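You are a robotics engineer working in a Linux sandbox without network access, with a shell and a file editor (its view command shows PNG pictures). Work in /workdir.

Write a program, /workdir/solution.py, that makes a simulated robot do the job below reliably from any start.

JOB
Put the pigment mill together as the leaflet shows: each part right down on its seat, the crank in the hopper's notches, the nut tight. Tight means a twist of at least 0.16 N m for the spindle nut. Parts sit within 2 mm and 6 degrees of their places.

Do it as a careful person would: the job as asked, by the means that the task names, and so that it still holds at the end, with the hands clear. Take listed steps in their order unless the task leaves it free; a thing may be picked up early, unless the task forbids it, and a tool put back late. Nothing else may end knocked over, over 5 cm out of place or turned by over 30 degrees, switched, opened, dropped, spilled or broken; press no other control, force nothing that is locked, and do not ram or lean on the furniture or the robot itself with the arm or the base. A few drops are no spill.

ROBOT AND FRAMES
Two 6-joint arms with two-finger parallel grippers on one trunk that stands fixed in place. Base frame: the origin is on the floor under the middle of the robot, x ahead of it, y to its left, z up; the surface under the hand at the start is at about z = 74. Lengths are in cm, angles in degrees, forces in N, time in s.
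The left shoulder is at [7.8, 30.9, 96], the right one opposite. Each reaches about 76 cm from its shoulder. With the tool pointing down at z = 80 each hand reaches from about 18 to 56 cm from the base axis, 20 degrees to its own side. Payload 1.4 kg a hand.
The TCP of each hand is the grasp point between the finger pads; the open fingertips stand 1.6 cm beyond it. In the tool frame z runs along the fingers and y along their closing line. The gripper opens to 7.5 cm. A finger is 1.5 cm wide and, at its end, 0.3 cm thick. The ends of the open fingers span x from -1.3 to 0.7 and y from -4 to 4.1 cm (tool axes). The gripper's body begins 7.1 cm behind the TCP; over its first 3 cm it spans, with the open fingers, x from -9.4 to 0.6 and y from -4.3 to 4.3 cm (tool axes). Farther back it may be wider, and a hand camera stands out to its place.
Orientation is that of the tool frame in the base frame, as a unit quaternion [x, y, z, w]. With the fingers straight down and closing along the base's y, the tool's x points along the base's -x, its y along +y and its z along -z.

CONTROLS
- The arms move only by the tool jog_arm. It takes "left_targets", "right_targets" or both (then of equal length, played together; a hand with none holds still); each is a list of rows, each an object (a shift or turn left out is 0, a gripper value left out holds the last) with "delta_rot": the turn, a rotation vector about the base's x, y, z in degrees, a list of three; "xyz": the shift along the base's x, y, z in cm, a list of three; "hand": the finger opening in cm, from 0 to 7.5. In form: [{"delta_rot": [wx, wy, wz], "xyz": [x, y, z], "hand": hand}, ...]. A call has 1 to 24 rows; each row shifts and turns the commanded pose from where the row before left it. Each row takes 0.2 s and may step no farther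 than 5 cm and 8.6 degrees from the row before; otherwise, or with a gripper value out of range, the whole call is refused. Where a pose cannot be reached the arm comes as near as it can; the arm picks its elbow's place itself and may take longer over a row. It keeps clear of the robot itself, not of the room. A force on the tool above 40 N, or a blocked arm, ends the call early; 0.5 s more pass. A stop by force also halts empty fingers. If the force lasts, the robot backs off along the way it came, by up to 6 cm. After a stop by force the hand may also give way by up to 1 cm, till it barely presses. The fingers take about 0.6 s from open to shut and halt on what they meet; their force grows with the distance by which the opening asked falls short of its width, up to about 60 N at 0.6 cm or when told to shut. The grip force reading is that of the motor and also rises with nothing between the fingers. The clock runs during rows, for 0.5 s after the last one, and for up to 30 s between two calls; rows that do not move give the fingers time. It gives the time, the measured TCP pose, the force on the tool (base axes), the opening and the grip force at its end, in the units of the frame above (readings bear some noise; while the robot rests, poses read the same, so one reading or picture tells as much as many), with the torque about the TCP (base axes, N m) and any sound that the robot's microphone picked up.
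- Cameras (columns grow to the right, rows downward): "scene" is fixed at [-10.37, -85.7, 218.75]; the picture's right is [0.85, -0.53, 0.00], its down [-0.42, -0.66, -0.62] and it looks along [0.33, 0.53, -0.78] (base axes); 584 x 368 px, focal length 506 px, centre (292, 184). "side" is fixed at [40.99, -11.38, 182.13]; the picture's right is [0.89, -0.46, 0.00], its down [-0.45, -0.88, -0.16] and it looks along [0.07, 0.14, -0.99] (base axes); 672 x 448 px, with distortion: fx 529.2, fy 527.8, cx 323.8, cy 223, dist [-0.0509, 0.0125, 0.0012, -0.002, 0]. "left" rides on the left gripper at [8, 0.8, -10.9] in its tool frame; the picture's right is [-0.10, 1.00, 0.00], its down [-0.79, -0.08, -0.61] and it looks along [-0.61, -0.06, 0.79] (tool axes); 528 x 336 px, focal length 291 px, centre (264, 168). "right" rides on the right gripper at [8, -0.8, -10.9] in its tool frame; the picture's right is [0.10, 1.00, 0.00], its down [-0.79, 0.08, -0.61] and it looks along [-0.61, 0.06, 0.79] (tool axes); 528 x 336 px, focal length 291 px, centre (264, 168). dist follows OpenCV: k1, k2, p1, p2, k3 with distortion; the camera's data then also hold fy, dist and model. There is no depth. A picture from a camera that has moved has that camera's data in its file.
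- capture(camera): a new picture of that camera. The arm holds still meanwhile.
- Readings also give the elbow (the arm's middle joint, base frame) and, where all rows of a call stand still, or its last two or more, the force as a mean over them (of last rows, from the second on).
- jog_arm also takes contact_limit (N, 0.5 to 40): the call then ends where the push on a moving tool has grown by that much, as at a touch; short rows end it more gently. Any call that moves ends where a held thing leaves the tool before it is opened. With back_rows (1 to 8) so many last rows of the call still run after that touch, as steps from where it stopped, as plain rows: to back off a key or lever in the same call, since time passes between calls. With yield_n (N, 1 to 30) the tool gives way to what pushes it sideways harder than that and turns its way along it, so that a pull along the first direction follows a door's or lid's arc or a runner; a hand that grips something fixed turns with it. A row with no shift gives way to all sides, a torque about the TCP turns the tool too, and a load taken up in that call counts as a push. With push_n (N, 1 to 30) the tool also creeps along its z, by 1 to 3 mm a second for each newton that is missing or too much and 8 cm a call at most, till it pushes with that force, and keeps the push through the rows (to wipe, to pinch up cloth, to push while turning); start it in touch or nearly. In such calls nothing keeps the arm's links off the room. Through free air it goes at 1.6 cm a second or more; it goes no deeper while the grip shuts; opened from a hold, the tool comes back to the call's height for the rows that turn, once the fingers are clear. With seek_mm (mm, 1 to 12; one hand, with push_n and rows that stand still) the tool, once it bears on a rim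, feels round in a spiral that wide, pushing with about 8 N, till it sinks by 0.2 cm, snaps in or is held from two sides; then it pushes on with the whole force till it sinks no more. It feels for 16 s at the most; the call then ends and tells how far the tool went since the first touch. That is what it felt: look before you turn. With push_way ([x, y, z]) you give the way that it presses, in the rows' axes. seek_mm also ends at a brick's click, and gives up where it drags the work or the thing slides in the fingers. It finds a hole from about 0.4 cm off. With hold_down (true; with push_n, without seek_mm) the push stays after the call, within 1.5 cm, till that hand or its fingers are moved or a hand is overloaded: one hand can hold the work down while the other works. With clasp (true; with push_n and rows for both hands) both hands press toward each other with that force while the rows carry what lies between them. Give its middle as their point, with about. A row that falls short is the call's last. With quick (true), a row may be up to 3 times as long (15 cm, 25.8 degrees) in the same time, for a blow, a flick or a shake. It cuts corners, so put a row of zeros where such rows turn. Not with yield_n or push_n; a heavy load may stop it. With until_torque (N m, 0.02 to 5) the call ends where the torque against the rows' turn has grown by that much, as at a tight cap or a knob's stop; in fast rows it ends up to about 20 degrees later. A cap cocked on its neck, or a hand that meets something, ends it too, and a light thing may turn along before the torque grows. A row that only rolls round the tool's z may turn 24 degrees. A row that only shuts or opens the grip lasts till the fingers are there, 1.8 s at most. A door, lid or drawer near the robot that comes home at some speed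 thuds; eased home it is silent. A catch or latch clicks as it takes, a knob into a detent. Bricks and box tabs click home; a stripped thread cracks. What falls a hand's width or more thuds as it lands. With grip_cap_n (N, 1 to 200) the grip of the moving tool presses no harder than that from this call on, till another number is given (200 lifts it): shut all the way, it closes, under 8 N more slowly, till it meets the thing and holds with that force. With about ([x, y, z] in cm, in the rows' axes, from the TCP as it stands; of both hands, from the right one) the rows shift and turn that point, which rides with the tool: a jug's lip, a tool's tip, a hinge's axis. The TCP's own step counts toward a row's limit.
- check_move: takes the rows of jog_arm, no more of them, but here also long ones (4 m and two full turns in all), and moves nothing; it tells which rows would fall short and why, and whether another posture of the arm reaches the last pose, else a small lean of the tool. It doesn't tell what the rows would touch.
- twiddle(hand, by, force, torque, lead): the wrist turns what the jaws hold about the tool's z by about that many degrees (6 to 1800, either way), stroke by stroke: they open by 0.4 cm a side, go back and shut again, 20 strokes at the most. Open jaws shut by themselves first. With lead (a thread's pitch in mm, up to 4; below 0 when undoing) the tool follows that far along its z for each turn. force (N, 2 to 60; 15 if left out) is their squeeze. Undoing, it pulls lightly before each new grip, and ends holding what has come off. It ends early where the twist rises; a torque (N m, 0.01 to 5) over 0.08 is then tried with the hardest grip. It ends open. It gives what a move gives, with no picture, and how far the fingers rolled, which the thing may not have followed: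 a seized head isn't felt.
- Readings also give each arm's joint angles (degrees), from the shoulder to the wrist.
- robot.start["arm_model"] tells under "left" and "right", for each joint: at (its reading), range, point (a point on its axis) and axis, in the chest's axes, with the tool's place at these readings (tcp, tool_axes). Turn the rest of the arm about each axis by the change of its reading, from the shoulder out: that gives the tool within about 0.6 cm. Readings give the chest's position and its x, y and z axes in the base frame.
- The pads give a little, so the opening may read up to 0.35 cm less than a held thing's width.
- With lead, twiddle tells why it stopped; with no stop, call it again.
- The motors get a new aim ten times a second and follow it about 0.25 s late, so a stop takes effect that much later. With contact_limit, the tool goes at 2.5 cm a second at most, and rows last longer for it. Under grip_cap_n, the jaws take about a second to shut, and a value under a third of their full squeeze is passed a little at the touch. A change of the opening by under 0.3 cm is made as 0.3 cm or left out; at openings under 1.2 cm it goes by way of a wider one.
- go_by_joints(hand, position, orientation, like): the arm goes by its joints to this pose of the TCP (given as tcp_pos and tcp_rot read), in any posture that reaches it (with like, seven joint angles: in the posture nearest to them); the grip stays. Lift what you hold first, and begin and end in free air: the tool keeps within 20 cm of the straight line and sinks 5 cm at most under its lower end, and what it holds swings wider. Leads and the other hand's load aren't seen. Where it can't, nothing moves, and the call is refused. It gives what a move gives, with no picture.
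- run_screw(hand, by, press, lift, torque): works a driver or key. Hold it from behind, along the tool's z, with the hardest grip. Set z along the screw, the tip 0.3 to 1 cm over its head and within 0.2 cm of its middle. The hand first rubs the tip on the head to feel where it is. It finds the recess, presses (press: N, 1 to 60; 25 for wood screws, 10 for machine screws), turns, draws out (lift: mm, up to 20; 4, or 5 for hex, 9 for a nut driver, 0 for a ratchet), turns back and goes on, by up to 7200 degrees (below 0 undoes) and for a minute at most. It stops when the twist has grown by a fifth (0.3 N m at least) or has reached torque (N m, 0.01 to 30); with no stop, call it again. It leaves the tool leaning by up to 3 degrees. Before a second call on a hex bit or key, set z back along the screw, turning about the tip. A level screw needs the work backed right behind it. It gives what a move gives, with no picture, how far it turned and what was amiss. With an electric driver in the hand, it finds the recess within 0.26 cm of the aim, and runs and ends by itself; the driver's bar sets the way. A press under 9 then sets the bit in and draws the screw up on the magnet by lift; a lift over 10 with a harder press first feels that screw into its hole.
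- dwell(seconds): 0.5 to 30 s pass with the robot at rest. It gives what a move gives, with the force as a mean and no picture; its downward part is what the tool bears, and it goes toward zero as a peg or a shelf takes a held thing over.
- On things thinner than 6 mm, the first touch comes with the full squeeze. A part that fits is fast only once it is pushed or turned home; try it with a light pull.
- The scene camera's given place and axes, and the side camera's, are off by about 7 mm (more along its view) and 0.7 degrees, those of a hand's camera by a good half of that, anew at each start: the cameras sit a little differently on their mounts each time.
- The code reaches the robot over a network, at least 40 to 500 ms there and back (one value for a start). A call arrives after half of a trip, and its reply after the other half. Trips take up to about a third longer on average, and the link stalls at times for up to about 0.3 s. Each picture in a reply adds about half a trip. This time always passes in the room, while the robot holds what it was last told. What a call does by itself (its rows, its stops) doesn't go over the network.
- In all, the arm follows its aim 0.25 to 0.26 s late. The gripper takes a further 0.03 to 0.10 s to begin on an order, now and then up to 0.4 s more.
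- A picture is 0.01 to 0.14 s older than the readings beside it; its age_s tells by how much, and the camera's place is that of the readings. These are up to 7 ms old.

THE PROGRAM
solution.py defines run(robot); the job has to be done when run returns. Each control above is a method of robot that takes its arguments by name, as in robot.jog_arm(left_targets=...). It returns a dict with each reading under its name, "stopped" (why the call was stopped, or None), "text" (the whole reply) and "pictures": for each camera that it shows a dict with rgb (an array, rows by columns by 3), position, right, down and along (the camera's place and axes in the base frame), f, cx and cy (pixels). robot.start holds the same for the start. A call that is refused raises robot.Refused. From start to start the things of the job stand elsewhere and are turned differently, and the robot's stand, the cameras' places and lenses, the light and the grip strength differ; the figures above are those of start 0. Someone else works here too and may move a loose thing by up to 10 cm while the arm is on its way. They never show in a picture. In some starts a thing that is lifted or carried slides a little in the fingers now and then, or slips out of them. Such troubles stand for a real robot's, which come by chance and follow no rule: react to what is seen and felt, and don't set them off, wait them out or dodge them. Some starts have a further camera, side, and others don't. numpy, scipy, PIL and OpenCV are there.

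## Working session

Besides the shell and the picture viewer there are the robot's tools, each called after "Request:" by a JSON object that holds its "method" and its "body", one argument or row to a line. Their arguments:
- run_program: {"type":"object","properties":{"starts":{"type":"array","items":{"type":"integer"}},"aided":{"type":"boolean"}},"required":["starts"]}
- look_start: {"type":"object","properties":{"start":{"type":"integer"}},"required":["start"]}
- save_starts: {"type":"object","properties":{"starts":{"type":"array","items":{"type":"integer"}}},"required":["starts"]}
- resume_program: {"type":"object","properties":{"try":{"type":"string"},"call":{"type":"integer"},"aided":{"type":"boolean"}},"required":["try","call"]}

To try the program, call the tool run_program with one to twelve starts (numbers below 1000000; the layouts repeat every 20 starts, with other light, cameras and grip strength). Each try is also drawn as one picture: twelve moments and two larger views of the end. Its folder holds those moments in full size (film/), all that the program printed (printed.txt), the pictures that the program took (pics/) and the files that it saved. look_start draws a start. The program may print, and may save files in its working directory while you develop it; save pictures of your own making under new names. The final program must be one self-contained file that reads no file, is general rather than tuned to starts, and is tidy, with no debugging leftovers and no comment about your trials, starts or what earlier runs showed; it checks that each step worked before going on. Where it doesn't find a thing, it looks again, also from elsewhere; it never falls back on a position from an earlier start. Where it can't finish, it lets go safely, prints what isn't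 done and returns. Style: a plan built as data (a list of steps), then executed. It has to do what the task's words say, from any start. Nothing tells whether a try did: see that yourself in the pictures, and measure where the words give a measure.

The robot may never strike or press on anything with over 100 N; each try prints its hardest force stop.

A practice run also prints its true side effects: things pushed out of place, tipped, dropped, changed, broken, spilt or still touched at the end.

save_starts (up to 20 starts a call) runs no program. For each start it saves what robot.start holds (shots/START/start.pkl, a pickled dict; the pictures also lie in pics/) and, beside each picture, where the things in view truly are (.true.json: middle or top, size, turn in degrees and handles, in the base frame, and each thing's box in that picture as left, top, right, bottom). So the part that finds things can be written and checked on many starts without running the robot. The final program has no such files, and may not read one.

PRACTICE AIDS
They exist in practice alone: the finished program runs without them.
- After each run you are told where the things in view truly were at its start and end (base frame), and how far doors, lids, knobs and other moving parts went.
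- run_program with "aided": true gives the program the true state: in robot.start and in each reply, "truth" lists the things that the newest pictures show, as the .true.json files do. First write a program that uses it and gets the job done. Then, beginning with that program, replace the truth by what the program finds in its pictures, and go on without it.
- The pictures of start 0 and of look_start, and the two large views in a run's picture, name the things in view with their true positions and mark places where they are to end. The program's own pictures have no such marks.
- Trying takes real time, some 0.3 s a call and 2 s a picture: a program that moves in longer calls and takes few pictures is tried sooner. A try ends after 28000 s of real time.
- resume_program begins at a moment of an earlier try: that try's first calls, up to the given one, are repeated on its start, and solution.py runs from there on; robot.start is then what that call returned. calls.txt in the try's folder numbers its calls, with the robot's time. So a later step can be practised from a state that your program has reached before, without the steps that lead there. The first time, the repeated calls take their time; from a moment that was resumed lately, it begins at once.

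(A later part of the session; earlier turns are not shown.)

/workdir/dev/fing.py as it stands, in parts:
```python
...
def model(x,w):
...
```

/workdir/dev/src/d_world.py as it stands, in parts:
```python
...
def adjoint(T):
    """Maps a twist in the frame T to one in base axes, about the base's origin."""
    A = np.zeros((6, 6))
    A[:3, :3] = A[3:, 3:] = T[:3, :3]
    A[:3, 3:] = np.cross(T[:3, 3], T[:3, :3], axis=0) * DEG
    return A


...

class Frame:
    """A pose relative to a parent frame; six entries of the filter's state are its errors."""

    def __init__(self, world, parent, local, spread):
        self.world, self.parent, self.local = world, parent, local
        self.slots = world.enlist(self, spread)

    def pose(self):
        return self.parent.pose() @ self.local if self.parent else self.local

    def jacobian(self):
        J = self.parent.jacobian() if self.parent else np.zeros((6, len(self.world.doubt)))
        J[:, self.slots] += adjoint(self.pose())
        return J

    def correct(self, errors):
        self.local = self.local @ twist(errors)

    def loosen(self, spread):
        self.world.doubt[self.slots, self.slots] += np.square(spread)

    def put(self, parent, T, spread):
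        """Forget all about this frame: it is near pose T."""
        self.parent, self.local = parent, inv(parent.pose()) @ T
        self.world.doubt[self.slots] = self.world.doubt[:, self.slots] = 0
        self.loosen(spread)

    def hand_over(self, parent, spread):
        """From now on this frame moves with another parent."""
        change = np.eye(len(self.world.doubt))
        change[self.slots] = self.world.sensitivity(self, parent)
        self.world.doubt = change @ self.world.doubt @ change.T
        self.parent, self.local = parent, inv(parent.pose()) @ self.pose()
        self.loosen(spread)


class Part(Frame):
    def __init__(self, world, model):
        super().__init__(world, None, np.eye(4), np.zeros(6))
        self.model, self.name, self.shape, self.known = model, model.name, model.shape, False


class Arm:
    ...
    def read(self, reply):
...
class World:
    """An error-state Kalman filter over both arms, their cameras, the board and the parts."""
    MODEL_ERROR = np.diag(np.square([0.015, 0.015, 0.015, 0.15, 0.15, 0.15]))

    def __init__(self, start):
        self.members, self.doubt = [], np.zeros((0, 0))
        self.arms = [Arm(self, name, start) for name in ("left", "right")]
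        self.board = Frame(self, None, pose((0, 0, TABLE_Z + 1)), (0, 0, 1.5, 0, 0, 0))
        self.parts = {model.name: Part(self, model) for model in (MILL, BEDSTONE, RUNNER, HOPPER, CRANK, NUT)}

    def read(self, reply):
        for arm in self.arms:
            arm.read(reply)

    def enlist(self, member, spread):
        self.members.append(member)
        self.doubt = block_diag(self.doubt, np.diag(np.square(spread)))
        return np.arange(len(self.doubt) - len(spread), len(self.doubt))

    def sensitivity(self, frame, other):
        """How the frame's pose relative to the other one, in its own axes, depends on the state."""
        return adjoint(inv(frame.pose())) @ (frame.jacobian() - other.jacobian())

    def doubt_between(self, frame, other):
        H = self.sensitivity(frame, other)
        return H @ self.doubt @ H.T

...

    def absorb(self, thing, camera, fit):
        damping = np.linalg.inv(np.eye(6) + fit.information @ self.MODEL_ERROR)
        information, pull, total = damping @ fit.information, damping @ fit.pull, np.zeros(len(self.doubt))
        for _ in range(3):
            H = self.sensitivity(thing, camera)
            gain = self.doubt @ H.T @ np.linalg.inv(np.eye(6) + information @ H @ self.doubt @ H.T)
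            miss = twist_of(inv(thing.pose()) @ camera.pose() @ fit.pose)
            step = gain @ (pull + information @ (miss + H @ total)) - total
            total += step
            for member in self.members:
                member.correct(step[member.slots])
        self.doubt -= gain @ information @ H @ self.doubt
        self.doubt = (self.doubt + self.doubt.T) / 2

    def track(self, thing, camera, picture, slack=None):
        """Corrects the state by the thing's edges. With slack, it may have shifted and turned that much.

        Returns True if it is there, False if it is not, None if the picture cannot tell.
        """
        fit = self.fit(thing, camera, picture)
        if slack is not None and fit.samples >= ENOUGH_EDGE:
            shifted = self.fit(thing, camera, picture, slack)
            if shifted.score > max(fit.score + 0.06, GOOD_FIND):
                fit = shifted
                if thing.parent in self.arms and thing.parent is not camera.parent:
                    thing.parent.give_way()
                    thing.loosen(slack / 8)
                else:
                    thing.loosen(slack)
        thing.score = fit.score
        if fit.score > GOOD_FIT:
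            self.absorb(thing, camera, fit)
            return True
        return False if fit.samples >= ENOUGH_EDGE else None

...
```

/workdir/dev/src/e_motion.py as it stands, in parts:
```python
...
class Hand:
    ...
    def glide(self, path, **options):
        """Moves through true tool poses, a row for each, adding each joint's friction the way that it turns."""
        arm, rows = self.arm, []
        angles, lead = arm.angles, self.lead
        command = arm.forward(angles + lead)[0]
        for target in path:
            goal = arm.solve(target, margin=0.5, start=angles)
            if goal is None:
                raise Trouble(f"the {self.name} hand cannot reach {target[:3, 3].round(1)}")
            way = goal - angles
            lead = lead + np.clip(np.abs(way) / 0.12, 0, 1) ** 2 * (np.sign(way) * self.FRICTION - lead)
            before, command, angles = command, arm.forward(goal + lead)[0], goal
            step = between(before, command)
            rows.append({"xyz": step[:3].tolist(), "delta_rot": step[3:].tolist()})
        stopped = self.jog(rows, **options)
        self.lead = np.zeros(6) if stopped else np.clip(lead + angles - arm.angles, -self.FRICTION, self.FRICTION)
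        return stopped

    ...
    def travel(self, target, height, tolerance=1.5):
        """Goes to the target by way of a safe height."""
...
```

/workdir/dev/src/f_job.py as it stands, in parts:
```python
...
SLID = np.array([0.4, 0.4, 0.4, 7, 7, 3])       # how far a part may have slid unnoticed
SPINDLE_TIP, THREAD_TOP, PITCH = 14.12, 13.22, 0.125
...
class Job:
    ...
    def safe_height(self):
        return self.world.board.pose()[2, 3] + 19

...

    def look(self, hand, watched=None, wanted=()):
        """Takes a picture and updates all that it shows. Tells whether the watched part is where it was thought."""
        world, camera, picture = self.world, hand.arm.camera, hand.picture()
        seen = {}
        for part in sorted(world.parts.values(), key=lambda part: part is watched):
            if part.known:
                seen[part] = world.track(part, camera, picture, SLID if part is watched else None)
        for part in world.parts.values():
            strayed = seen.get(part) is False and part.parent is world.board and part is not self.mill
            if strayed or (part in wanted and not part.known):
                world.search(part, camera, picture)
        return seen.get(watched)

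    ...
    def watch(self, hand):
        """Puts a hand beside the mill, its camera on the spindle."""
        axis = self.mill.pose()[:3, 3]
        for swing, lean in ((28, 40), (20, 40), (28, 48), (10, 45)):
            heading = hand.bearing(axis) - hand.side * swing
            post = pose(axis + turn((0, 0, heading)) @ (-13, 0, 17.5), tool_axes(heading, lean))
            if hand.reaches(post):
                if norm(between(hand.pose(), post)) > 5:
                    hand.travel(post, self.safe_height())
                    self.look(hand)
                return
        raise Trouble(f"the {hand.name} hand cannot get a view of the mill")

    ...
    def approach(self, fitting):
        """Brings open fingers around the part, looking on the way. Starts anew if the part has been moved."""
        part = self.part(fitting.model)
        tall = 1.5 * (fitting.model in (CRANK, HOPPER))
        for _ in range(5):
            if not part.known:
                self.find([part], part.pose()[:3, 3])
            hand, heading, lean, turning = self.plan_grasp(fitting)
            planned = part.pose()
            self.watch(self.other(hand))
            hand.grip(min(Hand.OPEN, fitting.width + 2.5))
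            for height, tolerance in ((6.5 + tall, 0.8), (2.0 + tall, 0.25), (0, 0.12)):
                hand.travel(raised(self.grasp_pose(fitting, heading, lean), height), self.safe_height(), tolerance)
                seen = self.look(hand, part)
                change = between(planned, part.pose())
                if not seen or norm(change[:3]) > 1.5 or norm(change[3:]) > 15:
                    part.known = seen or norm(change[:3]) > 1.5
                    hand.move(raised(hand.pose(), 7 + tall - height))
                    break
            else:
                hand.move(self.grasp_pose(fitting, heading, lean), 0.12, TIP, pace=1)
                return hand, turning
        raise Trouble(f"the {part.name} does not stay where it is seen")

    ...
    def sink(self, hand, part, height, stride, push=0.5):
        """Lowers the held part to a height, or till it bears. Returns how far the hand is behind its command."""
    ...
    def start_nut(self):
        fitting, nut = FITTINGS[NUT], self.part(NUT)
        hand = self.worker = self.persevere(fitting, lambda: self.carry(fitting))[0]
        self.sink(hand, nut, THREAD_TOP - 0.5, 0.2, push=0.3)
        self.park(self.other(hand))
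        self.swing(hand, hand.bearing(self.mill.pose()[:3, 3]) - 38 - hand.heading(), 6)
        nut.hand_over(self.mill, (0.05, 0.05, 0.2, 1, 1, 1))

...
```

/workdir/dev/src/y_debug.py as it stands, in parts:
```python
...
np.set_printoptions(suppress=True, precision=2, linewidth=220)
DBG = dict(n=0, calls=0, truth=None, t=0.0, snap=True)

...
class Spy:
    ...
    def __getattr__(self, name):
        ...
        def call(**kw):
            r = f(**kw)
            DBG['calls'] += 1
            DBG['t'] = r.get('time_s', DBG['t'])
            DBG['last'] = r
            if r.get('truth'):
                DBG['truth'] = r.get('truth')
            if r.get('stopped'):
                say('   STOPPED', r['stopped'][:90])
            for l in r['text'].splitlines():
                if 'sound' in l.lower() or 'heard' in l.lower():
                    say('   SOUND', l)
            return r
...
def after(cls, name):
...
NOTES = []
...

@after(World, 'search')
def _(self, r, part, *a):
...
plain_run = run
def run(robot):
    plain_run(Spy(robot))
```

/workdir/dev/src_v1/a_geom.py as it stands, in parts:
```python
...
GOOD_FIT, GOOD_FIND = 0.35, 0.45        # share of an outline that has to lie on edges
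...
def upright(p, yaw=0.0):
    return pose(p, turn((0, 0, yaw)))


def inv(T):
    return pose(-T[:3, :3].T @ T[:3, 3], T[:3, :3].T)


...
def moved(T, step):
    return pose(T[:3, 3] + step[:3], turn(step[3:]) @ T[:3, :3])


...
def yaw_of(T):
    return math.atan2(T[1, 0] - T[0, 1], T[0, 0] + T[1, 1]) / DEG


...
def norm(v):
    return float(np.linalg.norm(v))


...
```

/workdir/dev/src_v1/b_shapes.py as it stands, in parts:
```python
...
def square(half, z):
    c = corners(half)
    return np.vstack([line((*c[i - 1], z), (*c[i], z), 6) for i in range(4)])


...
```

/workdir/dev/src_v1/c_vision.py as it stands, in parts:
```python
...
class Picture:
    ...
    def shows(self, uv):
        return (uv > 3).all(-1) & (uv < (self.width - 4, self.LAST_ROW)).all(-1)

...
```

View /workdir/z.png

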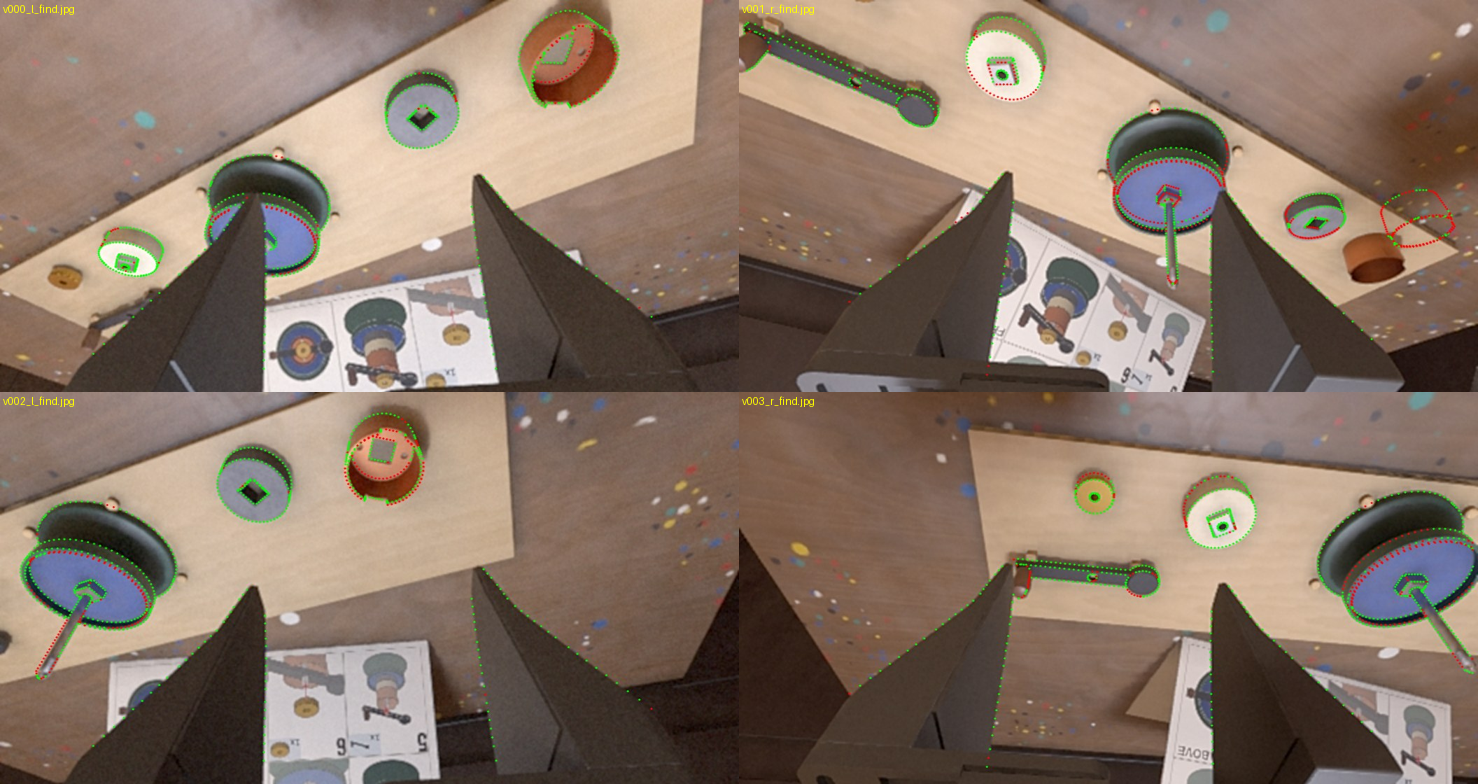

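```bash
cd /workdir/dev; python3 - <<'EOF'
p='src/d_world.py'; s=open(p).read()
old=s[s.index('class Frame:'):s.index('class Part(Frame)')]
new='''class Frame:
    """A pose relative to a parent frame; six entries of the filter's state are its errors, in the parent's axes."""

    def __init__(self, world, parent, local, spread):
        self.world, self.parent, self.local = world, parent, local
        self.slots = world.enlist(self, np.zeros(6))
        self.loosen(spread)

    def pose(self):
        return self.parent.pose() @ self.local if self.parent else self.local

    def axes(self):
        """Maps a twist in its own axes to one in its parent's."""
        return adjoint(pose(R=self.local[:3, :3]))

    def jacobian(self):
        J = self.parent.jacobian() if self.parent else np.zeros((6, len(self.world.doubt)))
        J[:, self.slots] += adjoint(self.pose()) @ self.axes().T
        return J

    def correct(self, errors):
        self.local = moved(self.local, errors)

    def loosen(self, spread):
        """Adds doubt, given along and about its own axes."""
        self.world.doubt[np.ix_(self.slots, self.slots)] += self.axes() * np.square(spread) @ self.axes().T

    def put(self, parent, T, spread):
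        """Forget all about this frame: it is near pose T."""
        self.parent, self.local = parent, inv(parent.pose()) @ T
        self.world.doubt[self.slots] = self.world.doubt[:, self.slots] = 0
        self.loosen(spread)

    def hand_over(self, parent, spread):
        """From now on this frame moves with another parent."""
        relative = self.world.sensitivity(self, parent)
        self.parent, self.local = parent, inv(parent.pose()) @ self.pose()
        change = np.eye(len(self.world.doubt))
        change[self.slots] = self.axes() @ relative
        self.world.doubt = change @ self.world.doubt @ change.T
        self.loosen(spread)


'''
s=s.replace(old,new)
s=s.replace('''    MODEL_ERROR = np.diag(np.square([0.015, 0.015, 0.015, 0.15, 0.15, 0.15]))
''','''    FINE, ROUGH = (0.015, 0.015, 0.015, 0.15, 0.15, 0.15), (0.3, 0.3, 0.3, 5, 5, 15)     # trust in a fit
''')
s=s.replace('''    def absorb(self, thing, camera, fit):
        damping = np.linalg.inv(np.eye(6) + fit.information @ self.MODEL_ERROR)
''','''    def absorb(self, thing, camera, fit, error=FINE):
        damping = np.linalg.inv(np.eye(6) + fit.information * np.square(error))
''')
s=s.replace('''    def track(self, thing, camera, picture, slack=None):''','''    def line_up(self, part, camera, picture):
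        """While the camera's place is vague, takes no more from a part than roughly where it is."""
        if np.trace(self.doubt_between(part, camera)[:3, :3]) > 0.6 ** 2:
            fit = self.fit(part, camera, picture, (0, 0, 0, 0, 0, 6))
            if fit.score > GOOD_FIT:
                self.absorb(part, camera, fit, self.ROUGH)

    def check_yaw(self, part, camera, picture):
        """Tries a round part at all its yaws, in case it was first seen from too far to tell."""
        local, symmetry, doubt = part.local, part.model.symmetry, (0, 0, 0, 0, 0, 6)

        def score(yaw):
            part.local = local @ upright((0, 0, 0), yaw)
            return self.fit(part, camera, picture, doubt).score + 0.015 * (yaw == 0)

        if 0 < symmetry < 360:
            part.local = local @ upright((0, 0, 0), max(range(-symmetry // 2, symmetry // 2, 15), key=score))
            part.loosen(doubt)

    def track(self, thing, camera, picture, slack=None):''')
open(p,'w').write(s)

p='src/e_motion.py'; s=open(p).read()
s=s.replace('''            rows.append({"xyz": step[:3].tolist(), "delta_rot": step[3:].tolist()})
''','''            count = math.ceil(max(norm(step[:3]) / 4.8, norm(step[3:]) / 8.4, 0.5))
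            rows += [{"xyz": (step[:3] / count).tolist(), "delta_rot": (step[3:] / count).tolist()}] * count
''')
open(p,'w').write(s)

p='src/f_job.py'; s=open(p).read()
s=s.replace('''    def look(self, hand, watched=None, wanted=()):
        """Takes a picture and updates all that it shows. Tells whether the watched part is where it was thought."""
        world, camera, picture = self.world, hand.arm.camera, hand.picture()
        seen = {}
        for part in sorted(world.parts.values(), key=lambda part: part is watched):
            if part.known:
                seen[part] = world.track(part, camera, picture, SLID if part is watched else None)
''','''    def look(self, hand, watched=None, wanted=(), turned=None):
        """Takes a picture and updates all that it shows. Tells whether the watched part is where it was thought."""
        world, camera, picture = self.world, hand.arm.camera, hand.picture()
        known = sorted((part for part in world.parts.values() if part.known), key=lambda part: part is watched)
        for part in known:
            world.line_up(part, camera, picture)
        if turned:
            world.check_yaw(turned, camera, picture)
        seen = {part: world.track(part, camera, picture, SLID if part is watched else None) for part in known}
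''')
s=s.replace('''                    hand.travel(post, self.safe_height())
                    self.look(hand)
''','''                    hand.travel(post, self.safe_height())
                    bare = all(part.parent is not self.mill for part in self.world.parts.values())
                    self.look(hand, turned=self.mill if bare else None)
''')
s=s.replace('''                seen = self.look(hand, part)
                change''','''                seen = self.look(hand, part, turned=part if height > 6 else None)
                change''')
s=s.replace("self.sink(hand, nut, THREAD_TOP - 0.5, 0.2, push=0.3)","self.sink(hand, nut, THREAD_TOP - 0.35, 0.15, push=0.15)")
open(p,'w').write(s)

p='src/y_debug.py'; s=open(p).read()
s=s.replace('''            DBG['last'] = r
''','''            DBG['last'] = r
            LOG.append((name, kw, {k: ({c: {a: b for a, b in d.items() if a != 'rgb'} for c, d in v.items()} if k == 'pictures' else v) for k, v in r.items()}))
''')
s=s.replace("DBG = dict(","LOG = []\nDBG = dict(")
s=s.replace('''    plain_run(Spy(robot))''','''    try:
        plain_run(Spy(robot))
    finally:
        pickle.dump((dict(robot.start), LOG), open('log.pkl', 'wb'))''')
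s=s.replace('''@after(World, 'search')''','''@after(World, 'check_yaw')
def _(self, r, part, *a):
    NOTES.append(f"Y:{part.name[:4]} {yaw_of(part.pose()):.0f}")


@after(World, 'search')''')
open(p,'w').write(s)
EOF
./mkd.sh; cat t4.py | head -40
```

```text
1510 solution.py
from load import *
# offline: search in recorded views, planner
st,L=pickle.load(open('../runs/006_start2/log.pkl','rb'))
class Rb: start=st
job=Job(Rb); W=job.world
for k,(tag,cam,r) in enumerate(L):
    if k not in (0,1,2,21,22,33,34,36): continue
    t0=time.time()
    a=[a for a in W.arms if a.name==cam][0]; a.read(r); pic=Picture(r['pictures'][cam]); out=[]
    for p in W.parts.values():
        s=W.track(p,a.camera,pic) if p.known else False
        out.append(f'{p.name[:4]} {s} {getattr(p,"score",0):.2f}')
        if s is False: out.append(f'S{W.search(p,a.camera,pic):d} {p.score:.2f}')
    print(k,tag,f'{time.time()-t0:.1f}',' '.join(out))
for p in W.parts.values(): print(p.name,p.pose()[:3,3],round(yaw_of(p.pose()),1),round(tilt_of(p.pose()),2))
job.crank_yaw=-90
for f in FITTINGS:
    t0=time.time(); job.seat_height=lambda f:{BEDSTONE:4.6,RUNNER:6.6,HOPPER:8.8,CRANK:11.7,NUT:12.4}[f.model]
    h,hd,ln,tu=job.plan_grasp(f); print(f.model.name,h.name,round(hd),ln,round(wrap(tu)),round(time.time()-t0,2))
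```

Request:
{"method": "run_program", "body": {
  "starts": [8,9,10,11,12,13,14,15,16,17,18,19],
  "aided": true
}}

```text
start 8: the program ran to its end; ended at 832 s after 581 calls; force stops 0; side effects: none; picture: runs/013_start8/film.png
truly, at the start (base frame, cm): bedstone middle [52.0, 15.0, 76.3], turned -70.0 degrees; runner stone middle [52.0, -18.5, 76.8], turned -55.0 degrees; copper hopper middle [52.8, 25.5, 77.0], turned -30.0 degrees; crank middle [59.8, -29.0, 78.1], turned -90.0 degrees; spindle nut middle [51.4, -29.0, 76.0], turned -90.0 degrees
truly, at the end (base frame, cm): bedstone middle [54.5, -2.0, 80.9], turned -90.0 degrees; runner stone middle [54.6, -1.9, 83.4], turned 39.0 degrees; copper hopper middle [54.6, -1.9, 85.8], turned -48.0 degrees; crank middle [54.9, -2.3, 88.9], turned -47.0 degrees; spindle nut middle [54.5, -1.9, 88.5], turned -47.0 degrees; mill base middle [54.5, -1.9, 82.3], turned -91.0 degrees; kit board middle [57.8, -2.0, 75.0], turned -90.0 degrees
ight regrip_nut mill 0.38 beds 0.17? runn 0.48 copp 0.36 cran 0.13! spin 0.59
[ 552  792.2]    STOPPED stopped in row 3 (right hand): the torque grew by the amount asked; the commanded pose is 
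[ 552  792.2]     swing hd 60.2 z 12.544 F [-6.  -2.3  0.5] T [ 0.01 -0.05 -0.11] w 3.09 20.2 {'cran': -46.0, 'spin': -38.0, 'mill': -90.0}
[ 555  795.2] 125 right regrip_nut mill 0.61 beds 0.33? runn 0.55 copp 0.30! cran 0.14! spin 0.54
[ 558  799.9]     swing hd 42.6 z 12.549 F [5.4 1.9 2.9] T [-0.04  0.09  0.18] w 3.09 25.0 {'cran': -47.0, 'spin': -38.0, 'mill': -90.0}
[ 559  800.9]     swing hd 41.2 z 12.549 F [4.9 2.  1.8] T [-0.02  0.07  0.19] w 3.09 25.0 {'cran': -47.0, 'spin': -38.0, 'mill': -90.0}
[ 560  801.9]     swing hd 39.5 z 12.549 F [3.6 1.6 2. ] T [-0.04  0.08  0.19] w 3.09 24.5 {'cran': -47.0, 'spin': -38.0, 'mill': -90.0}
[ 561  802.9]     swing hd 37.7 z 12.549 F [4.8 2.3 2.5] T [-0.03  0.09  0.19] w 3.06 23.7 {'cran': -47.0, 'spin': -38.0, 'mill': -90.0}
[ 562  803.9]     swing hd 36.4 z 12.549 F [3.8 1.8 1.6] T [0.02 0.14 0.27] w 3.06 23.9 {'cran': -47.0, 'spin': -39.0, 'mill': -90.0}
[ 563  804.9]     swing hd 35.1 z 12.549 F [3.5 1.3 2.7] T [0.02 0.15 0.27] w 3.06 23.3 {'cran': -47.0, 'spin': -40.0, 'mill': -90.0}
[ 564  805.9]     swing hd 33.7 z 12.549 F [3.3 1.1 3.7] T [0.06 0.15 0.32] w 3.06 23.8 {'cran': -47.0, 'spin': -41.0, 'mill': -90.0}
[ 565  806.9]     swing hd 32.5 z 12.549 F [-1.  -1.8  1.3] T [0.04 0.   0.3 ] w 3.06 23.1 {'cran': -47.0, 'spin': -42.0, 'mill': -90.0}
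[ 566  808.0]     swing hd 30.8 z 12.549 F [2.4 0.4 2.4] T [0.   0.05 0.31] w 3.06 23.5 {'cran': -47.0, 'spin': -43.0, 'mill': -90.0}
[ 567  809.0]     swing hd 29.3 z 12.549 F [-3.6 -3.5  1.1] T [0.1  0.02 0.34] w 3.06 22.7 {'cran': -47.0, 'spin': -45.0, 'mill': -90.0}
[ 568  810.0]     swing hd 27.5 z 12.549 F [-1.5 -1.6 -0.6] T [0.13 0.06 0.36] w 3.06 23.3 {'cran': -47.0, 'spin': -46.0, 'mill': -91.0}
[ 569  811.0]     swing hd 27.6 z 12.549 F [3.  1.8 0.2] T [0.01 0.   0.  ] w 3.06 23.2 {'cran': -47.0, 'spin': -47.0, 'mill': -91.0}
[ 571  814.2] SAVED 6
[ 573  817.5] 126 left watch mill 0.65 beds 0.55 runn 0.61 copp 0.37 cran 0.12! spin 0.60
[ 574  817.5] 127 left inspect mill 0.62 beds 0.51 runn 0.65 copp 0.39 spin 0.61 cran 0.12!
[ 577  824.1] 128 right watch mill 0.63 beds 0.55 runn 0.42 copp 0.41 cran 0.12! spin 0.45
[ 578  824.1] 129 right inspect mill 0.54 beds 0.29! runn 0.29! copp 0.31! spin 0.42 cran 0.12!
[ 579  828.6] SAVED 7
The mill is put together.

start 9: the program ran to its end; ended at 787 s after 546 calls; force stops 0; side effects: none; picture: runs/013_start9/film.png
truly, at the start (base frame, cm): bedstone middle [52.0, 15.0, 76.3], turned -70.0 degrees; runner stone middle [52.0, -18.5, 76.8], turned -55.0 degrees; copper hopper middle [52.8, 25.5, 77.0], turned -30.0 degrees; crank middle [59.8, -29.0, 78.1], turned -90.0 degrees; spindle nut middle [51.4, -29.0, 76.0], turned -90.0 degrees
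truly, at the end (base frame, cm): bedstone middle [54.5, -2.0, 80.9], turned -92.0 degrees; runner stone middle [54.6, -2.0, 83.4], turned -4.0 degrees; copper hopper middle [54.6, -2.0, 85.8], turned -97.0 degrees; crank middle [54.5, -2.5, 88.9], turned -99.0 degrees; spindle nut middle [54.5, -1.9, 88.6], turned -53.0 degrees; mill base middle [54.5, -1.9, 82.3], turned -90.0 degrees; kit board middle [57.8, -2.0, 75.0], turned -90.0 degrees
80.0, 'spin': -173.0, 'mill': -90.0}
[ 466  647.7] 111 right regrip_nut mill 0.58 runn 0.56 copp 0.48 cran 0.16! spin 0.63
[ 471  657.0]     swing hd -6.1 z 12.759 F [-6.9 -4.6  0.7] T [-0.07  0.08  0.08] w 3.13 21.2 {'cran': -80.0, 'spin': 114.0, 'mill': -90.0}
[ 474  661.5] 112 right regrip_nut mill 0.61 runn 0.59 copp 0.48 cran 0.14! spin 0.58
[ 479  670.5]     swing hd -5.6 z 12.734 F [-5.8 -4.4  1.5] T [-0.12  0.07  0.07] w 3.06 20.5 {'cran': -79.0, 'spin': 40.0, 'mill': -90.0}
[ 482  676.1] 113 right regrip_nut mill 0.51 runn 0.51 copp 0.45 cran 0.13! spin 0.62
[ 487  685.2]     swing hd -5.5 z 12.658 F [-6.4 -4.4  0. ] T [-0.07  0.04  0.08] w 3.1 25.9 {'cran': -79.0, 'spin': -31.0, 'mill': -90.0}
[ 490  689.9] 114 right regrip_nut mill 0.55 runn 0.59 copp 0.46 cran 0.13! spin 0.55
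[ 495  698.7]     swing hd -5.6 z 12.623 F [-4.9 -4.2 -0.3] T [-0.11  0.09  0.1 ] w 3.1 19.9 {'cran': -78.0, 'spin': -105.0, 'mill': -90.0}
[ 498  703.3] 115 right regrip_nut mill 0.51 runn 0.50 copp 0.47 cran 0.12! spin 0.62
[ 503  712.6]     swing hd -5.3 z 12.591 F [-5.5 -5.1  1.1] T [-0.12  0.02  0.11] w 3.06 23.9 {'cran': -78.0, 'spin': -174.0, 'mill': -90.0}
[ 506  718.3] 116 right regrip_nut mill 0.50 runn 0.67 copp 0.43 cran 0.14! spin 0.62
[ 511  729.8]     swing hd -6.4 z 12.574 F [-5.6 -6.5  0.1] T [0.15 0.01 0.12] w 3.13 20.6 {'cran': -77.0, 'spin': 112.0, 'mill': -90.0}
[ 514  734.2] 117 right regrip_nut mill 0.54 runn 0.58 copp 0.43 cran 0.11! spin 0.59
[ 519  743.0]     swing hd -5.5 z 12.65 F [-6.2 -4.1  0.4] T [-0.01  0.13  0.07] w 3.06 19.6 {'cran': -76.0, 'spin': 39.0, 'mill': -90.0}
[ 522  747.5] 118 right regrip_nut mill 0.47 runn 0.48 copp 0.42 cran 0.12! spin 0.55
[ 527  756.2]    STOPPED stopped in row 8 (right hand): the torque grew by the amount asked; the commanded pose is 
[ 527  756.2]     swing hd 22.8 z 12.61 F [3.7 2.1 4.4] T [ 0.02  0.17 -0.04] w 3.13 21.0 {'cran': -99.0, 'spin': -5.0, 'mill': -90.0}
[ 530  759.9] 119 right regrip_nut mill 0.50 runn 0.45 copp 0.45 cran 0.11! spin 0.60
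[ 536  769.5]    STOPPED stopped in row 8 (right hand): the torque grew by the amount asked; the commanded pose is 
[ 536  769.5]     swing hd 20.0 z 13.16 F [3.5 2.2 3.5] T [ 0.09  0.03 -0.18] w 3.06 20.5 {'cran': -99.0, 'spin': -53.0, 'mill': -90.0}
[ 539  773.3] 120 right regrip_nut mill 0.46 runn 0.36 copp 0.37 cran 0.14! spin 0.53
Stopped: the spindle nut is not in the right hand. Not done: run the nut down and tighten it; check that all parts sit right.

start 10: the program ran to its end; ended at 690 s after 579 calls; force stops 0; side effects: none; picture: runs/013_start10/film.png
truly, at the start (base frame, cm): bedstone middle [52.0, 15.0, 76.3], turned -70.0 degrees; runner stone middle [52.0, -18.5, 76.8], turned -55.0 degrees; copper hopper middle [52.8, 25.5, 77.0], turned -30.0 degrees; crank middle [59.8, -29.0, 78.1], turned -90.0 degrees; spindle nut middle [51.4, -29.0, 76.0], turned -90.0 degrees
truly, at the end (base frame, cm): bedstone middle [54.5, -1.9, 80.9], turned -89.0 degrees; runner stone middle [54.5, -2.0, 83.4], turned -90.0 degrees; copper hopper middle [54.5, -2.0, 85.8], turned -87.0 degrees; crank middle [54.5, -2.4, 88.9], turned -85.0 degrees; spindle nut middle [54.4, -1.9, 88.6], turned -56.0 degrees; mill base middle [54.4, -1.9, 82.3], turned -91.0 degrees; kit board middle [57.8, -2.0, 75.0], turned -90.0 degrees
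     swing hd 39.3 z 12.479 F [5.7 2.7 1.5] T [-0.01  0.11  0.13] w 3.1 24.4 {'cran': -85.0, 'spin': -44.0, 'mill': -90.0}
[ 554  661.1]     swing hd 37.2 z 12.479 F [6.  1.8 1.6] T [0.03 0.1  0.07] w 3.09 24.1 {'cran': -85.0, 'spin': -44.0, 'mill': -90.0}
[ 555  661.9]     swing hd 35.0 z 12.479 F [5.9 2.1 1.3] T [0.02 0.12 0.03] w 3.08 22.5 {'cran': -85.0, 'spin': -44.0, 'mill': -90.0}
[ 556  662.8]     swing hd 33.3 z 12.479 F [-0.3 -2.4 -3.2] T [0.11 0.21 0.2 ] w 3.06 22.2 {'cran': -85.0, 'spin': -44.0, 'mill': -90.0}
[ 557  663.6]     swing hd 31.5 z 12.479 F [-2.7 -3.5 -3.7] T [0.1  0.13 0.24] w 3.04 21.5 {'cran': -85.0, 'spin': -45.0, 'mill': -90.0}
[ 558  664.4]     swing hd 29.8 z 12.479 F [-0.5 -3.1 -3.1] T [0.27 0.12 0.22] w 3.04 22.1 {'cran': -85.0, 'spin': -46.0, 'mill': -90.0}
[ 559  665.3]     swing hd 28.0 z 12.479 F [ 4.4 -1.5 -0.1] T [0.18 0.17 0.27] w 3.06 22.2 {'cran': -85.0, 'spin': -47.0, 'mill': -90.0}
[ 560  666.1]     swing hd 26.2 z 12.479 F [ 4.   0.2 -0.3] T [0.17 0.15 0.25] w 3.06 22.3 {'cran': -85.0, 'spin': -48.0, 'mill': -90.0}
[ 561  667.1]     swing hd 24.4 z 12.479 F [-4.9 -5.4 -2.1] T [0.25 0.05 0.29] w 3.06 21.9 {'cran': -85.0, 'spin': -50.0, 'mill': -90.0}
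[ 562  667.9]     swing hd 22.9 z 12.479 F [-3.2 -5.8 -2.7] T [0.31 0.1  0.28] w 3.08 22.8 {'cran': -85.0, 'spin': -51.0, 'mill': -90.0}
[ 563  668.7]     swing hd 21.3 z 12.479 F [-3.2 -6.6 -2.1] T [0.32 0.08 0.3 ] w 3.08 22.3 {'cran': -85.0, 'spin': -52.0, 'mill': -90.0}
[ 564  669.5]     swing hd 19.8 z 12.479 F [-3.8 -5.7 -3. ] T [0.27 0.1  0.33] w 3.08 23.4 {'cran': -85.0, 'spin': -53.0, 'mill': -91.0}
[ 565  670.3]     swing hd 18.1 z 12.479 F [-3.8 -4.9 -2.7] T [0.19 0.12 0.33] w 3.08 23.2 {'cran': -85.0, 'spin': -55.0, 'mill': -91.0}
[ 566  671.1]     swing hd 16.9 z 12.479 F [-4.  -4.9 -2.8] T [0.28 0.11 0.38] w 3.09 24.1 {'cran': -85.0, 'spin': -56.0, 'mill': -91.0}
[ 567  671.9]     swing hd 16.9 z 12.479 F [3.9 2.4 0.3] T [ 0.03  0.07 -0.04] w 3.09 23.9 {'cran': -85.0, 'spin': -56.0, 'mill': -91.0}
[ 569  674.7] SAVED 6
[ 571  677.8] 121 left watch mill 0.76 beds 0.64 runn 0.59 copp 0.60 cran 0.26! spin 0.63
[ 572  677.8] 122 left inspect mill 0.33! beds 0.44 runn 0.40 copp 0.31! spin 0.35! cran 0.70
[ 575  683.6] 123 right watch mill 0.66 beds 0.54 runn 0.53 copp 0.52 cran 0.68 spin 0.51
[ 576  683.6] 124 right inspect mill 0.18! beds 0.10! runn 0.19! copp 0.19! spin 0.24! cran 0.67
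Stopped: off its seat: crank. Not done: check that all parts sit right.

start 11: the program ran to its end; ended at 208 s after 205 calls; force stops 0; side effects: none; picture: runs/013_start11/film.png
truly, at the start (base frame, cm): bedstone middle [52.0, 15.0, 76.3], turned -70.0 degrees; runner stone middle [52.0, -18.5, 76.8], turned -55.0 degrees; copper hopper middle [52.8, 25.5, 77.0], turned -30.0 degrees; crank middle [59.8, -29.0, 78.1], turned -90.0 degrees; spindle nut middle [51.4, -29.0, 76.0], turned -90.0 degrees; mill base middle [54.4, -2.0, 82.3], turned -90.0 degrees; kit board middle [57.8, -2.0, 75.0], turned -90.0 degrees
truly, at the end (base frame, cm): bedstone middle [54.5, -2.0, 80.9], turned -90.0 degrees; runner stone middle [54.5, -2.0, 83.4], turned 0.0 degrees; copper hopper middle [54.5, -2.0, 85.8], turned -91.0 degrees; crank middle [59.8, -29.0, 78.1], turned -90.0 degrees; spindle nut middle [51.4, -29.0, 76.0], turned -90.0 degrees; mill base middle [54.4, -2.0, 82.3], turned -90.0 degrees; kit board middle [57.8, -2.0, 75.0], turned -90.0 degrees
, 25.5, 77.0] yaw -30.0 tilt 0 foot 75.3
[ 141  142.3] 40 right watch mill 0.54 beds 0.54 runn 0.68 copp 0.66
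[ 145  148.9] 41 left approach Y:copp -29 copp 0.61
[ 147  151.0] 42 left approach copp 0.68
[ 152  155.2] 43 left approach copp 0.64
[ 161  163.7] 44 left carry copp 0.65
[ 164  169.2] 45 left observe mill 0.68 runn 0.61 cran 0.73 spin 0.72 copp 0.67
[ 165  169.2] 46 right observe mill 0.54 beds 0.52 runn 0.65 copp 0.66
[ 165  169.2]    copper hopper rel [-0.5  -0.57 16.17] yaw -90.0 (mill 1.2) tilt [-0.38 -0.11] TRUE [54.3, -2.0, 93.0] yaw -89.0 tilt 0 foot 91.3 F [-6.   3.7 -2.4] w 5.67
[ 176  178.8] 47 left observe mill 0.41 runn 0.72 cran 0.73 spin 0.70 copp 0.66
[ 177  178.8] 48 right observe mill 0.54 beds 0.48 runn 0.66 copp 0.68
[ 177  178.8]    copper hopper rel [ 0.17 -0.   14.61] yaw -89.4 (mill 1.1) tilt [0.05 0.05] TRUE [54.8, -1.6, 91.4] yaw -89.0 tilt 0 foot 89.7 F [ 0.9 -0.1  0.4] w 5.67
[ 181  183.3]     sink 12.93 behind 0.0 [0.03 0.11] [1.4 0.  1.3]
[ 182  183.3] 49 left observe mill 0.67 runn 0.68 cran 0.74 spin 0.70 copp 0.66
[ 183  183.3] 50 right observe mill 0.54 beds 0.55 runn 0.56 copp 0.69
[ 183  183.3]    copper hopper rel [ 0.17  0.11 13.  ] yaw -90.2 (mill 1.1) tilt [ 0.03 -0.35] TRUE [54.7, -1.7, 89.8] yaw -89.0 tilt 0 foot 88.1 F [1.4 0.  1.3] w 5.67
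[ 185  186.8]     sink 9.75 behind 0.0 [0.07 0.21] [ 0.7 -0.5  1.5]
[ 186  186.8] 51 left observe mill 0.69 beds 0.67 runn 0.76 cran 0.72 spin 0.65 copp 0.66
[ 187  186.8] 52 right observe mill 0.53 beds 0.51 runn 0.48 copp 0.64
[ 187  186.8]    copper hopper rel [0.24 0.41 9.58] yaw -89.0 (mill 1.1) tilt [-1.21 -0.05] TRUE [54.6, -1.6, 86.6] yaw -89.0 tilt 0 foot 84.9 F [ 0.7 -0.5  1.5] w 5.67
[ 193  192.8]     sink 8.51 behind 0.2 [ 0.15 -0.17] [-4.9  3.9  8.7]
[ 194  192.8] 53 left observe mill 0.70 beds 0.60 runn 0.74 cran 0.73 spin 0.68 copp 0.61
[ 195  192.8] 54 right observe mill 0.47 beds 0.47 runn 0.22! copp 0.61
[ 195  192.8]    copper hopper rel [0.41 0.53 8.62] yaw -89.1 (mill 1.1) tilt [1.59 0.43] TRUE [54.5, -2.0, 85.8] yaw -91.0 tilt 0 foot 84.1 F [-4.9  3.9  8.7] w 5.64
[ 199  197.6] 55 left attempt mill 0.69 beds 0.69 runn 0.67 cran 0.76 spin 0.68 copp 0.63
[ 200  197.6] 56 right attempt mill 0.57 beds 0.39 runn 0.25! copp 0.60
Stopped: the copper hopper is not on its seat. Not done: seat the hopper on the runner's square; lay the crank in the hopper's notches; set the nut on the spindle; run the nut down and tighten it; check that all parts sit right.

start 12: the program ran to its end; ended at 771 s after 621 calls; force stops 0; side effects: none; picture: runs/013_start12/film.png
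truly, at the start (base frame, cm): bedstone middle [52.0, 15.0, 76.3], turned -70.0 degrees; runner stone middle [52.0, -18.5, 76.8], turned -55.0 degrees; copper hopper middle [52.8, 25.5, 77.0], turned -30.0 degrees; crank middle [59.8, -29.0, 78.1], turned -90.0 degrees; spindle nut middle [51.4, -29.0, 76.0], turned -90.0 degrees; mill base middle [54.4, -2.0, 82.3], turned -90.0 degrees; kit board middle [57.8, -2.0, 75.0], turned -90.0 degrees
truly, at the end (base frame, cm): bedstone middle [54.5, -2.0, 80.9], turned -91.0 degrees; runner stone middle [54.6, -2.0, 83.4], turned -4.0 degrees; copper hopper middle [54.6, -2.0, 85.8], turned -97.0 degrees; crank middle [54.5, -2.5, 88.9], turned -99.0 degrees; spindle nut middle [54.5, -1.9, 88.6], turned -55.0 degrees; mill base middle [54.5, -1.9, 82.3], turned -90.0 degrees; kit board middle [57.8, -2.0, 75.0], turned -90.0 degrees
 T [0.2  0.07 0.27] w 3.14 22.7 {'cran': -99.0, 'spin': -46.0, 'mill': -90.0}
[ 573  709.1]     swing hd 13.6 z 12.494 F [-4.6 -5.3 -3. ] T [0.18 0.08 0.26] w 3.14 23.0 {'cran': -99.0, 'spin': -47.0, 'mill': -90.0}
[ 574  709.9]     swing hd 11.9 z 12.494 F [-3.6 -5.9 -4. ] T [0.25 0.08 0.19] w 3.14 22.9 {'cran': -99.0, 'spin': -47.0, 'mill': -90.0}
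[ 577  713.9] 124 right regrip_nut mill 0.56 runn 0.42 copp 0.26! cran 0.11! spin 0.51
[ 580  718.6]    STOPPED stopped in row 3 (right hand): the torque grew by the amount asked; the commanded pose is 
[ 580  718.6]     swing hd 54.4 z 12.55 F [-5.9 -2.7 -1. ] T [ 0.05 -0.02 -0.31] w 3.05 21.2 {'cran': -99.0, 'spin': -51.0, 'mill': -90.0}
[ 583  721.6] 125 right regrip_nut mill 0.60 runn 0.35 copp 0.34! cran 0.15! spin 0.58
[ 588  727.9]    STOPPED stopped in row 3 (right hand): the torque grew by the amount asked; the commanded pose is 
[ 588  727.9]     swing hd 51.5 z 12.658 F [-6.8 -0.8 -0.8] T [ 0.01 -0.09 -0.26] w 3.05 20.2 {'cran': -99.0, 'spin': -54.0, 'mill': -90.0}
[ 591  730.9] 126 right regrip_nut mill 0.60 runn 0.41 copp 0.30! cran 0.15! spin 0.55
[ 596  737.6]    STOPPED stopped in row 4 (right hand): the torque grew by the amount asked; the commanded pose is 
[ 596  737.6]     swing hd 48.7 z 12.799 F [-5.7 -2.5 -0.3] T [ 0.01  0.   -0.18] w 3.02 21.8 {'cran': -99.0, 'spin': -54.0, 'mill': -90.0}
[ 599  740.8] 127 right regrip_nut mill 0.55 runn 0.44 copp 0.26! cran 0.20! spin 0.60
[ 603  746.8]    STOPPED stopped in row 4 (right hand): the torque grew by the amount asked; the commanded pose is 
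[ 603  746.8]     swing hd 48.0 z 12.824 F [-5.5 -2.1  0.4] T [ 0.03 -0.03 -0.16] w 3.02 20.8 {'cran': -99.0, 'spin': -55.0, 'mill': -90.0}
[ 606  750.0] 128 right regrip_nut mill 0.58 runn 0.42 copp 0.28! cran 0.17! spin 0.57
[ 611  756.7]    STOPPED stopped in row 4 (right hand): the torque grew by the amount asked; the commanded pose is 
[ 611  756.7]     swing hd 48.5 z 12.907 F [-6.  -2.   0.8] T [ 0.06 -0.01 -0.17] w 3.02 22.3 {'cran': -99.0, 'spin': -55.0, 'mill': -90.0}
[ 614  759.4] 129 right regrip_nut mill 0.55 runn 0.44 copp 0.24! cran 0.18! spin 0.57
[ 617  763.5]    STOPPED stopped in row 1 (right hand): the held thing left the tool; the commanded pose is now the
Stopped: the right hand was stopped while closing: stopped in row 1 (right hand): the held thing left the tool; the commanded pose is now the measured one. Not done: run the nut down and tighten it; check that all parts sit right.

start 13: the program ran to its end; ended at 680 s after 581 calls; force stops 0; side effects: none; picture: runs/013_start13/film.png
truly, at the start (base frame, cm): bedstone middle [52.0, 15.0, 76.3], turned -70.0 degrees; runner stone middle [52.0, -18.5, 76.8], turned -55.0 degrees; copper hopper middle [52.8, 25.5, 77.0], turned -30.0 degrees; crank middle [59.8, -29.0, 78.1], turned -90.0 degrees; spindle nut middle [51.4, -29.0, 76.0], turned -90.0 degrees; mill base middle [54.4, -2.0, 82.3], turned -90.0 degrees; kit board middle [57.8, -2.0, 75.0], turned -90.0 degrees
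truly, at the end (base frame, cm): bedstone middle [54.5, -2.0, 80.9], turned -92.0 degrees; runner stone middle [54.5, -2.0, 83.4], turned -9.0 degrees; copper hopper middle [54.5, -2.0, 85.8], turned -96.0 degrees; crank middle [54.5, -2.4, 88.9], turned -94.0 degrees; spindle nut middle [54.5, -2.0, 88.5], turned -62.0 degrees; mill base middle [54.5, -2.0, 82.3], turned -90.0 degrees; kit board middle [57.8, -2.0, 75.0], turned -90.0 degrees
0] 121 right regrip_nut mill 0.59 beds 0.24? runn 0.44 copp 0.30! cran 0.23! spin 0.60
[ 525  615.1]     swing hd -5.9 z 12.788 F [-4.5 -3.9  1.2] T [-0.13  0.02  0.13] w 3.12 24.6 {'cran': -94.0, 'spin': -36.0, 'mill': -90.0}
[ 528  619.2] 122 right regrip_nut mill 0.60 beds 0.36 runn 0.63 copp 0.44 cran 0.21! spin 0.62
[ 533  625.2]    STOPPED stopped in row 4 (right hand): the torque grew by the amount asked; the commanded pose is 
[ 533  625.2]     swing hd 45.9 z 13.098 F [-6.6 -1.3 -0.4] T [ 0.03 -0.02 -0.32] w 3.06 20.4 {'cran': -94.0, 'spin': -58.0, 'mill': -90.0}
[ 536  627.7] 123 right regrip_nut mill 0.63 runn 0.59 copp 0.46 cran 0.25! spin 0.66
[ 541  632.9]    STOPPED stopped in row 3 (right hand): the torque grew by the amount asked; the commanded pose is 
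[ 541  632.9]     swing hd 62.4 z 13.168 F [-5.6  0.   0.4] T [ 0.02  0.03 -0.28] w 3.11 25.7 {'cran': -94.0, 'spin': -58.0, 'mill': -90.0}
[ 544  635.0] 124 right regrip_nut mill 0.58 runn 0.61 copp 0.49 cran 0.30! spin 0.63
[ 547  638.9]    STOPPED stopped in row 3 (right hand): the torque grew by the amount asked; the commanded pose is 
[ 547  638.9]     swing hd 63.2 z 13.394 F [-5.2 -2.6  0.2] T [-0.02 -0.01 -0.22] w 3.13 20.6 {'cran': -94.0, 'spin': -58.0, 'mill': -90.0}
[ 550  641.0] 125 right regrip_nut mill 0.61 runn 0.66 copp 0.47 cran 0.26! spin 0.60
[ 553  645.4]    STOPPED stopped in row 3 (right hand): the torque grew by the amount asked; the commanded pose is 
[ 553  645.4]     swing hd 63.2 z 13.392 F [-5.8 -0.4 -2.2] T [ 0.01  0.   -0.23] w 3.13 21.5 {'cran': -94.0, 'spin': -58.0, 'mill': -90.0}
[ 556  647.6] 126 right regrip_nut mill 0.61 runn 0.61 copp 0.47 cran 0.23! spin 0.63
[ 561  654.1]    STOPPED stopped in row 6 (right hand): the torque grew by the amount asked; the commanded pose is 
[ 561  654.1]     swing hd 42.5 z 13.355 F [-4.9 -1.4 -0.1] T [ 0.06 -0.06 -0.3 ] w 3.05 22.2 {'cran': -94.0, 'spin': -62.0, 'mill': -90.0}
[ 564  656.8] 127 right regrip_nut mill 0.60 runn 0.67 copp 0.51 cran 0.26! spin 0.64
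[ 570  664.7]    STOPPED stopped in row 3 (right hand): the held thing left the tool; the commanded pose is now the
[ 570  664.7]     swing hd 47.4 z 13.405 F [-1.7 -1.2 -0.2] T [-0.01 -0.02 -0.02] w 0.02 0.0 {'cran': -94.0, 'spin': -62.0, 'mill': -90.0}
[ 573  667.2] 128 right regrip_nut mill 0.61 runn 0.60 copp 0.45 cran 0.20! spin 0.62
Stopped: the spindle nut is not in the right hand. Not done: run the nut down and tighten it; check that all parts sit right.

start 14: the program ran to its end; ended at 809 s after 602 calls; force stops 0; side effects: none; picture: runs/013_start14/film.png
truly, at the start (base frame, cm): bedstone middle [52.0, 15.0, 76.3], turned -70.0 degrees; runner stone middle [52.0, -18.5, 76.8], turned -55.0 degrees; copper hopper middle [52.8, 25.5, 77.0], turned -30.0 degrees; crank middle [59.8, -29.0, 78.1], turned -90.0 degrees; spindle nut middle [51.4, -29.0, 76.0], turned -90.0 degrees
truly, at the end (base frame, cm): bedstone middle [54.5, -1.9, 80.9], turned -93.0 degrees; runner stone middle [54.5, -1.9, 83.4], turned -40.0 degrees; copper hopper middle [54.5, -1.9, 85.8], turned -131.0 degrees; crank middle [54.2, -2.3, 88.9], turned -133.0 degrees; spindle nut middle [54.5, -1.9, 88.5], turned -56.0 degrees; mill base middle [54.5, -1.9, 82.3], turned -91.0 degrees; kit board middle [57.8, -2.0, 75.0], turned -90.0 degrees
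ill': -90.0}
[ 576  775.2]     swing hd 43.6 z 12.5 F [3.4 1.6 0.7] T [-0.03  0.07  0.29] w 3.11 22.2 {'cran': -132.0, 'spin': -50.0, 'mill': -90.0}
[ 577  776.2]     swing hd 42.5 z 12.5 F [5.  1.2 0.4] T [-0.11  0.04  0.28] w 3.11 21.9 {'cran': -132.0, 'spin': -51.0, 'mill': -90.0}
[ 578  777.1]     swing hd 40.8 z 12.5 F [4.6 2.7 1. ] T [-0.01  0.05  0.32] w 3.11 22.7 {'cran': -132.0, 'spin': -52.0, 'mill': -90.0}
[ 579  778.1]     swing hd 39.2 z 12.5 F [4.7 0.9 0.2] T [-0.02  0.11  0.29] w 3.11 23.7 {'cran': -132.0, 'spin': -52.0, 'mill': -91.0}
[ 580  779.0]     swing hd 37.2 z 12.5 F [4.1 1.5 1. ] T [-0.05  0.08  0.26] w 3.11 22.3 {'cran': -132.0, 'spin': -52.0, 'mill': -91.0}
[ 581  780.0]     swing hd 35.3 z 12.5 F [ 4.4  1.  -0.5] T [-0.05  0.09  0.24] w 3.11 22.3 {'cran': -132.0, 'spin': -52.0, 'mill': -91.0}
[ 582  781.0]     swing hd 33.3 z 12.5 F [4.6 2.5 0.3] T [0.   0.07 0.23] w 3.11 22.3 {'cran': -132.0, 'spin': -52.0, 'mill': -91.0}
[ 583  781.9]     swing hd 31.0 z 12.5 F [-4.5 -1.6  0. ] T [ 0.04 -0.05  0.16] w 3.11 21.7 {'cran': -132.0, 'spin': -52.0, 'mill': -91.0}
[ 584  782.9]     swing hd 28.5 z 12.5 F [-2.5 -1.7  0.3] T [-0.03  0.01  0.13] w 3.08 20.4 {'cran': -132.0, 'spin': -52.0, 'mill': -91.0}
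[ 585  783.8]     swing hd 26.4 z 12.5 F [-4.4 -2.9 -0.5] T [-0.01 -0.07  0.11] w 3.08 19.6 {'cran': -132.0, 'spin': -52.0, 'mill': -91.0}
[ 586  784.8]     swing hd 24.4 z 12.5 F [-3.9 -3.4  1.2] T [0.08 0.   0.25] w 3.05 22.6 {'cran': -132.0, 'spin': -52.0, 'mill': -91.0}
[ 587  785.7]     swing hd 22.7 z 12.5 F [-4.9 -3.3  0.7] T [0.11 0.04 0.34] w 3.05 21.7 {'cran': -132.0, 'spin': -53.0, 'mill': -91.0}
[ 588  786.7]     swing hd 21.1 z 12.5 F [-4.3 -5.  -0.4] T [0.14 0.01 0.34] w 3.05 21.7 {'cran': -132.0, 'spin': -55.0, 'mill': -91.0}
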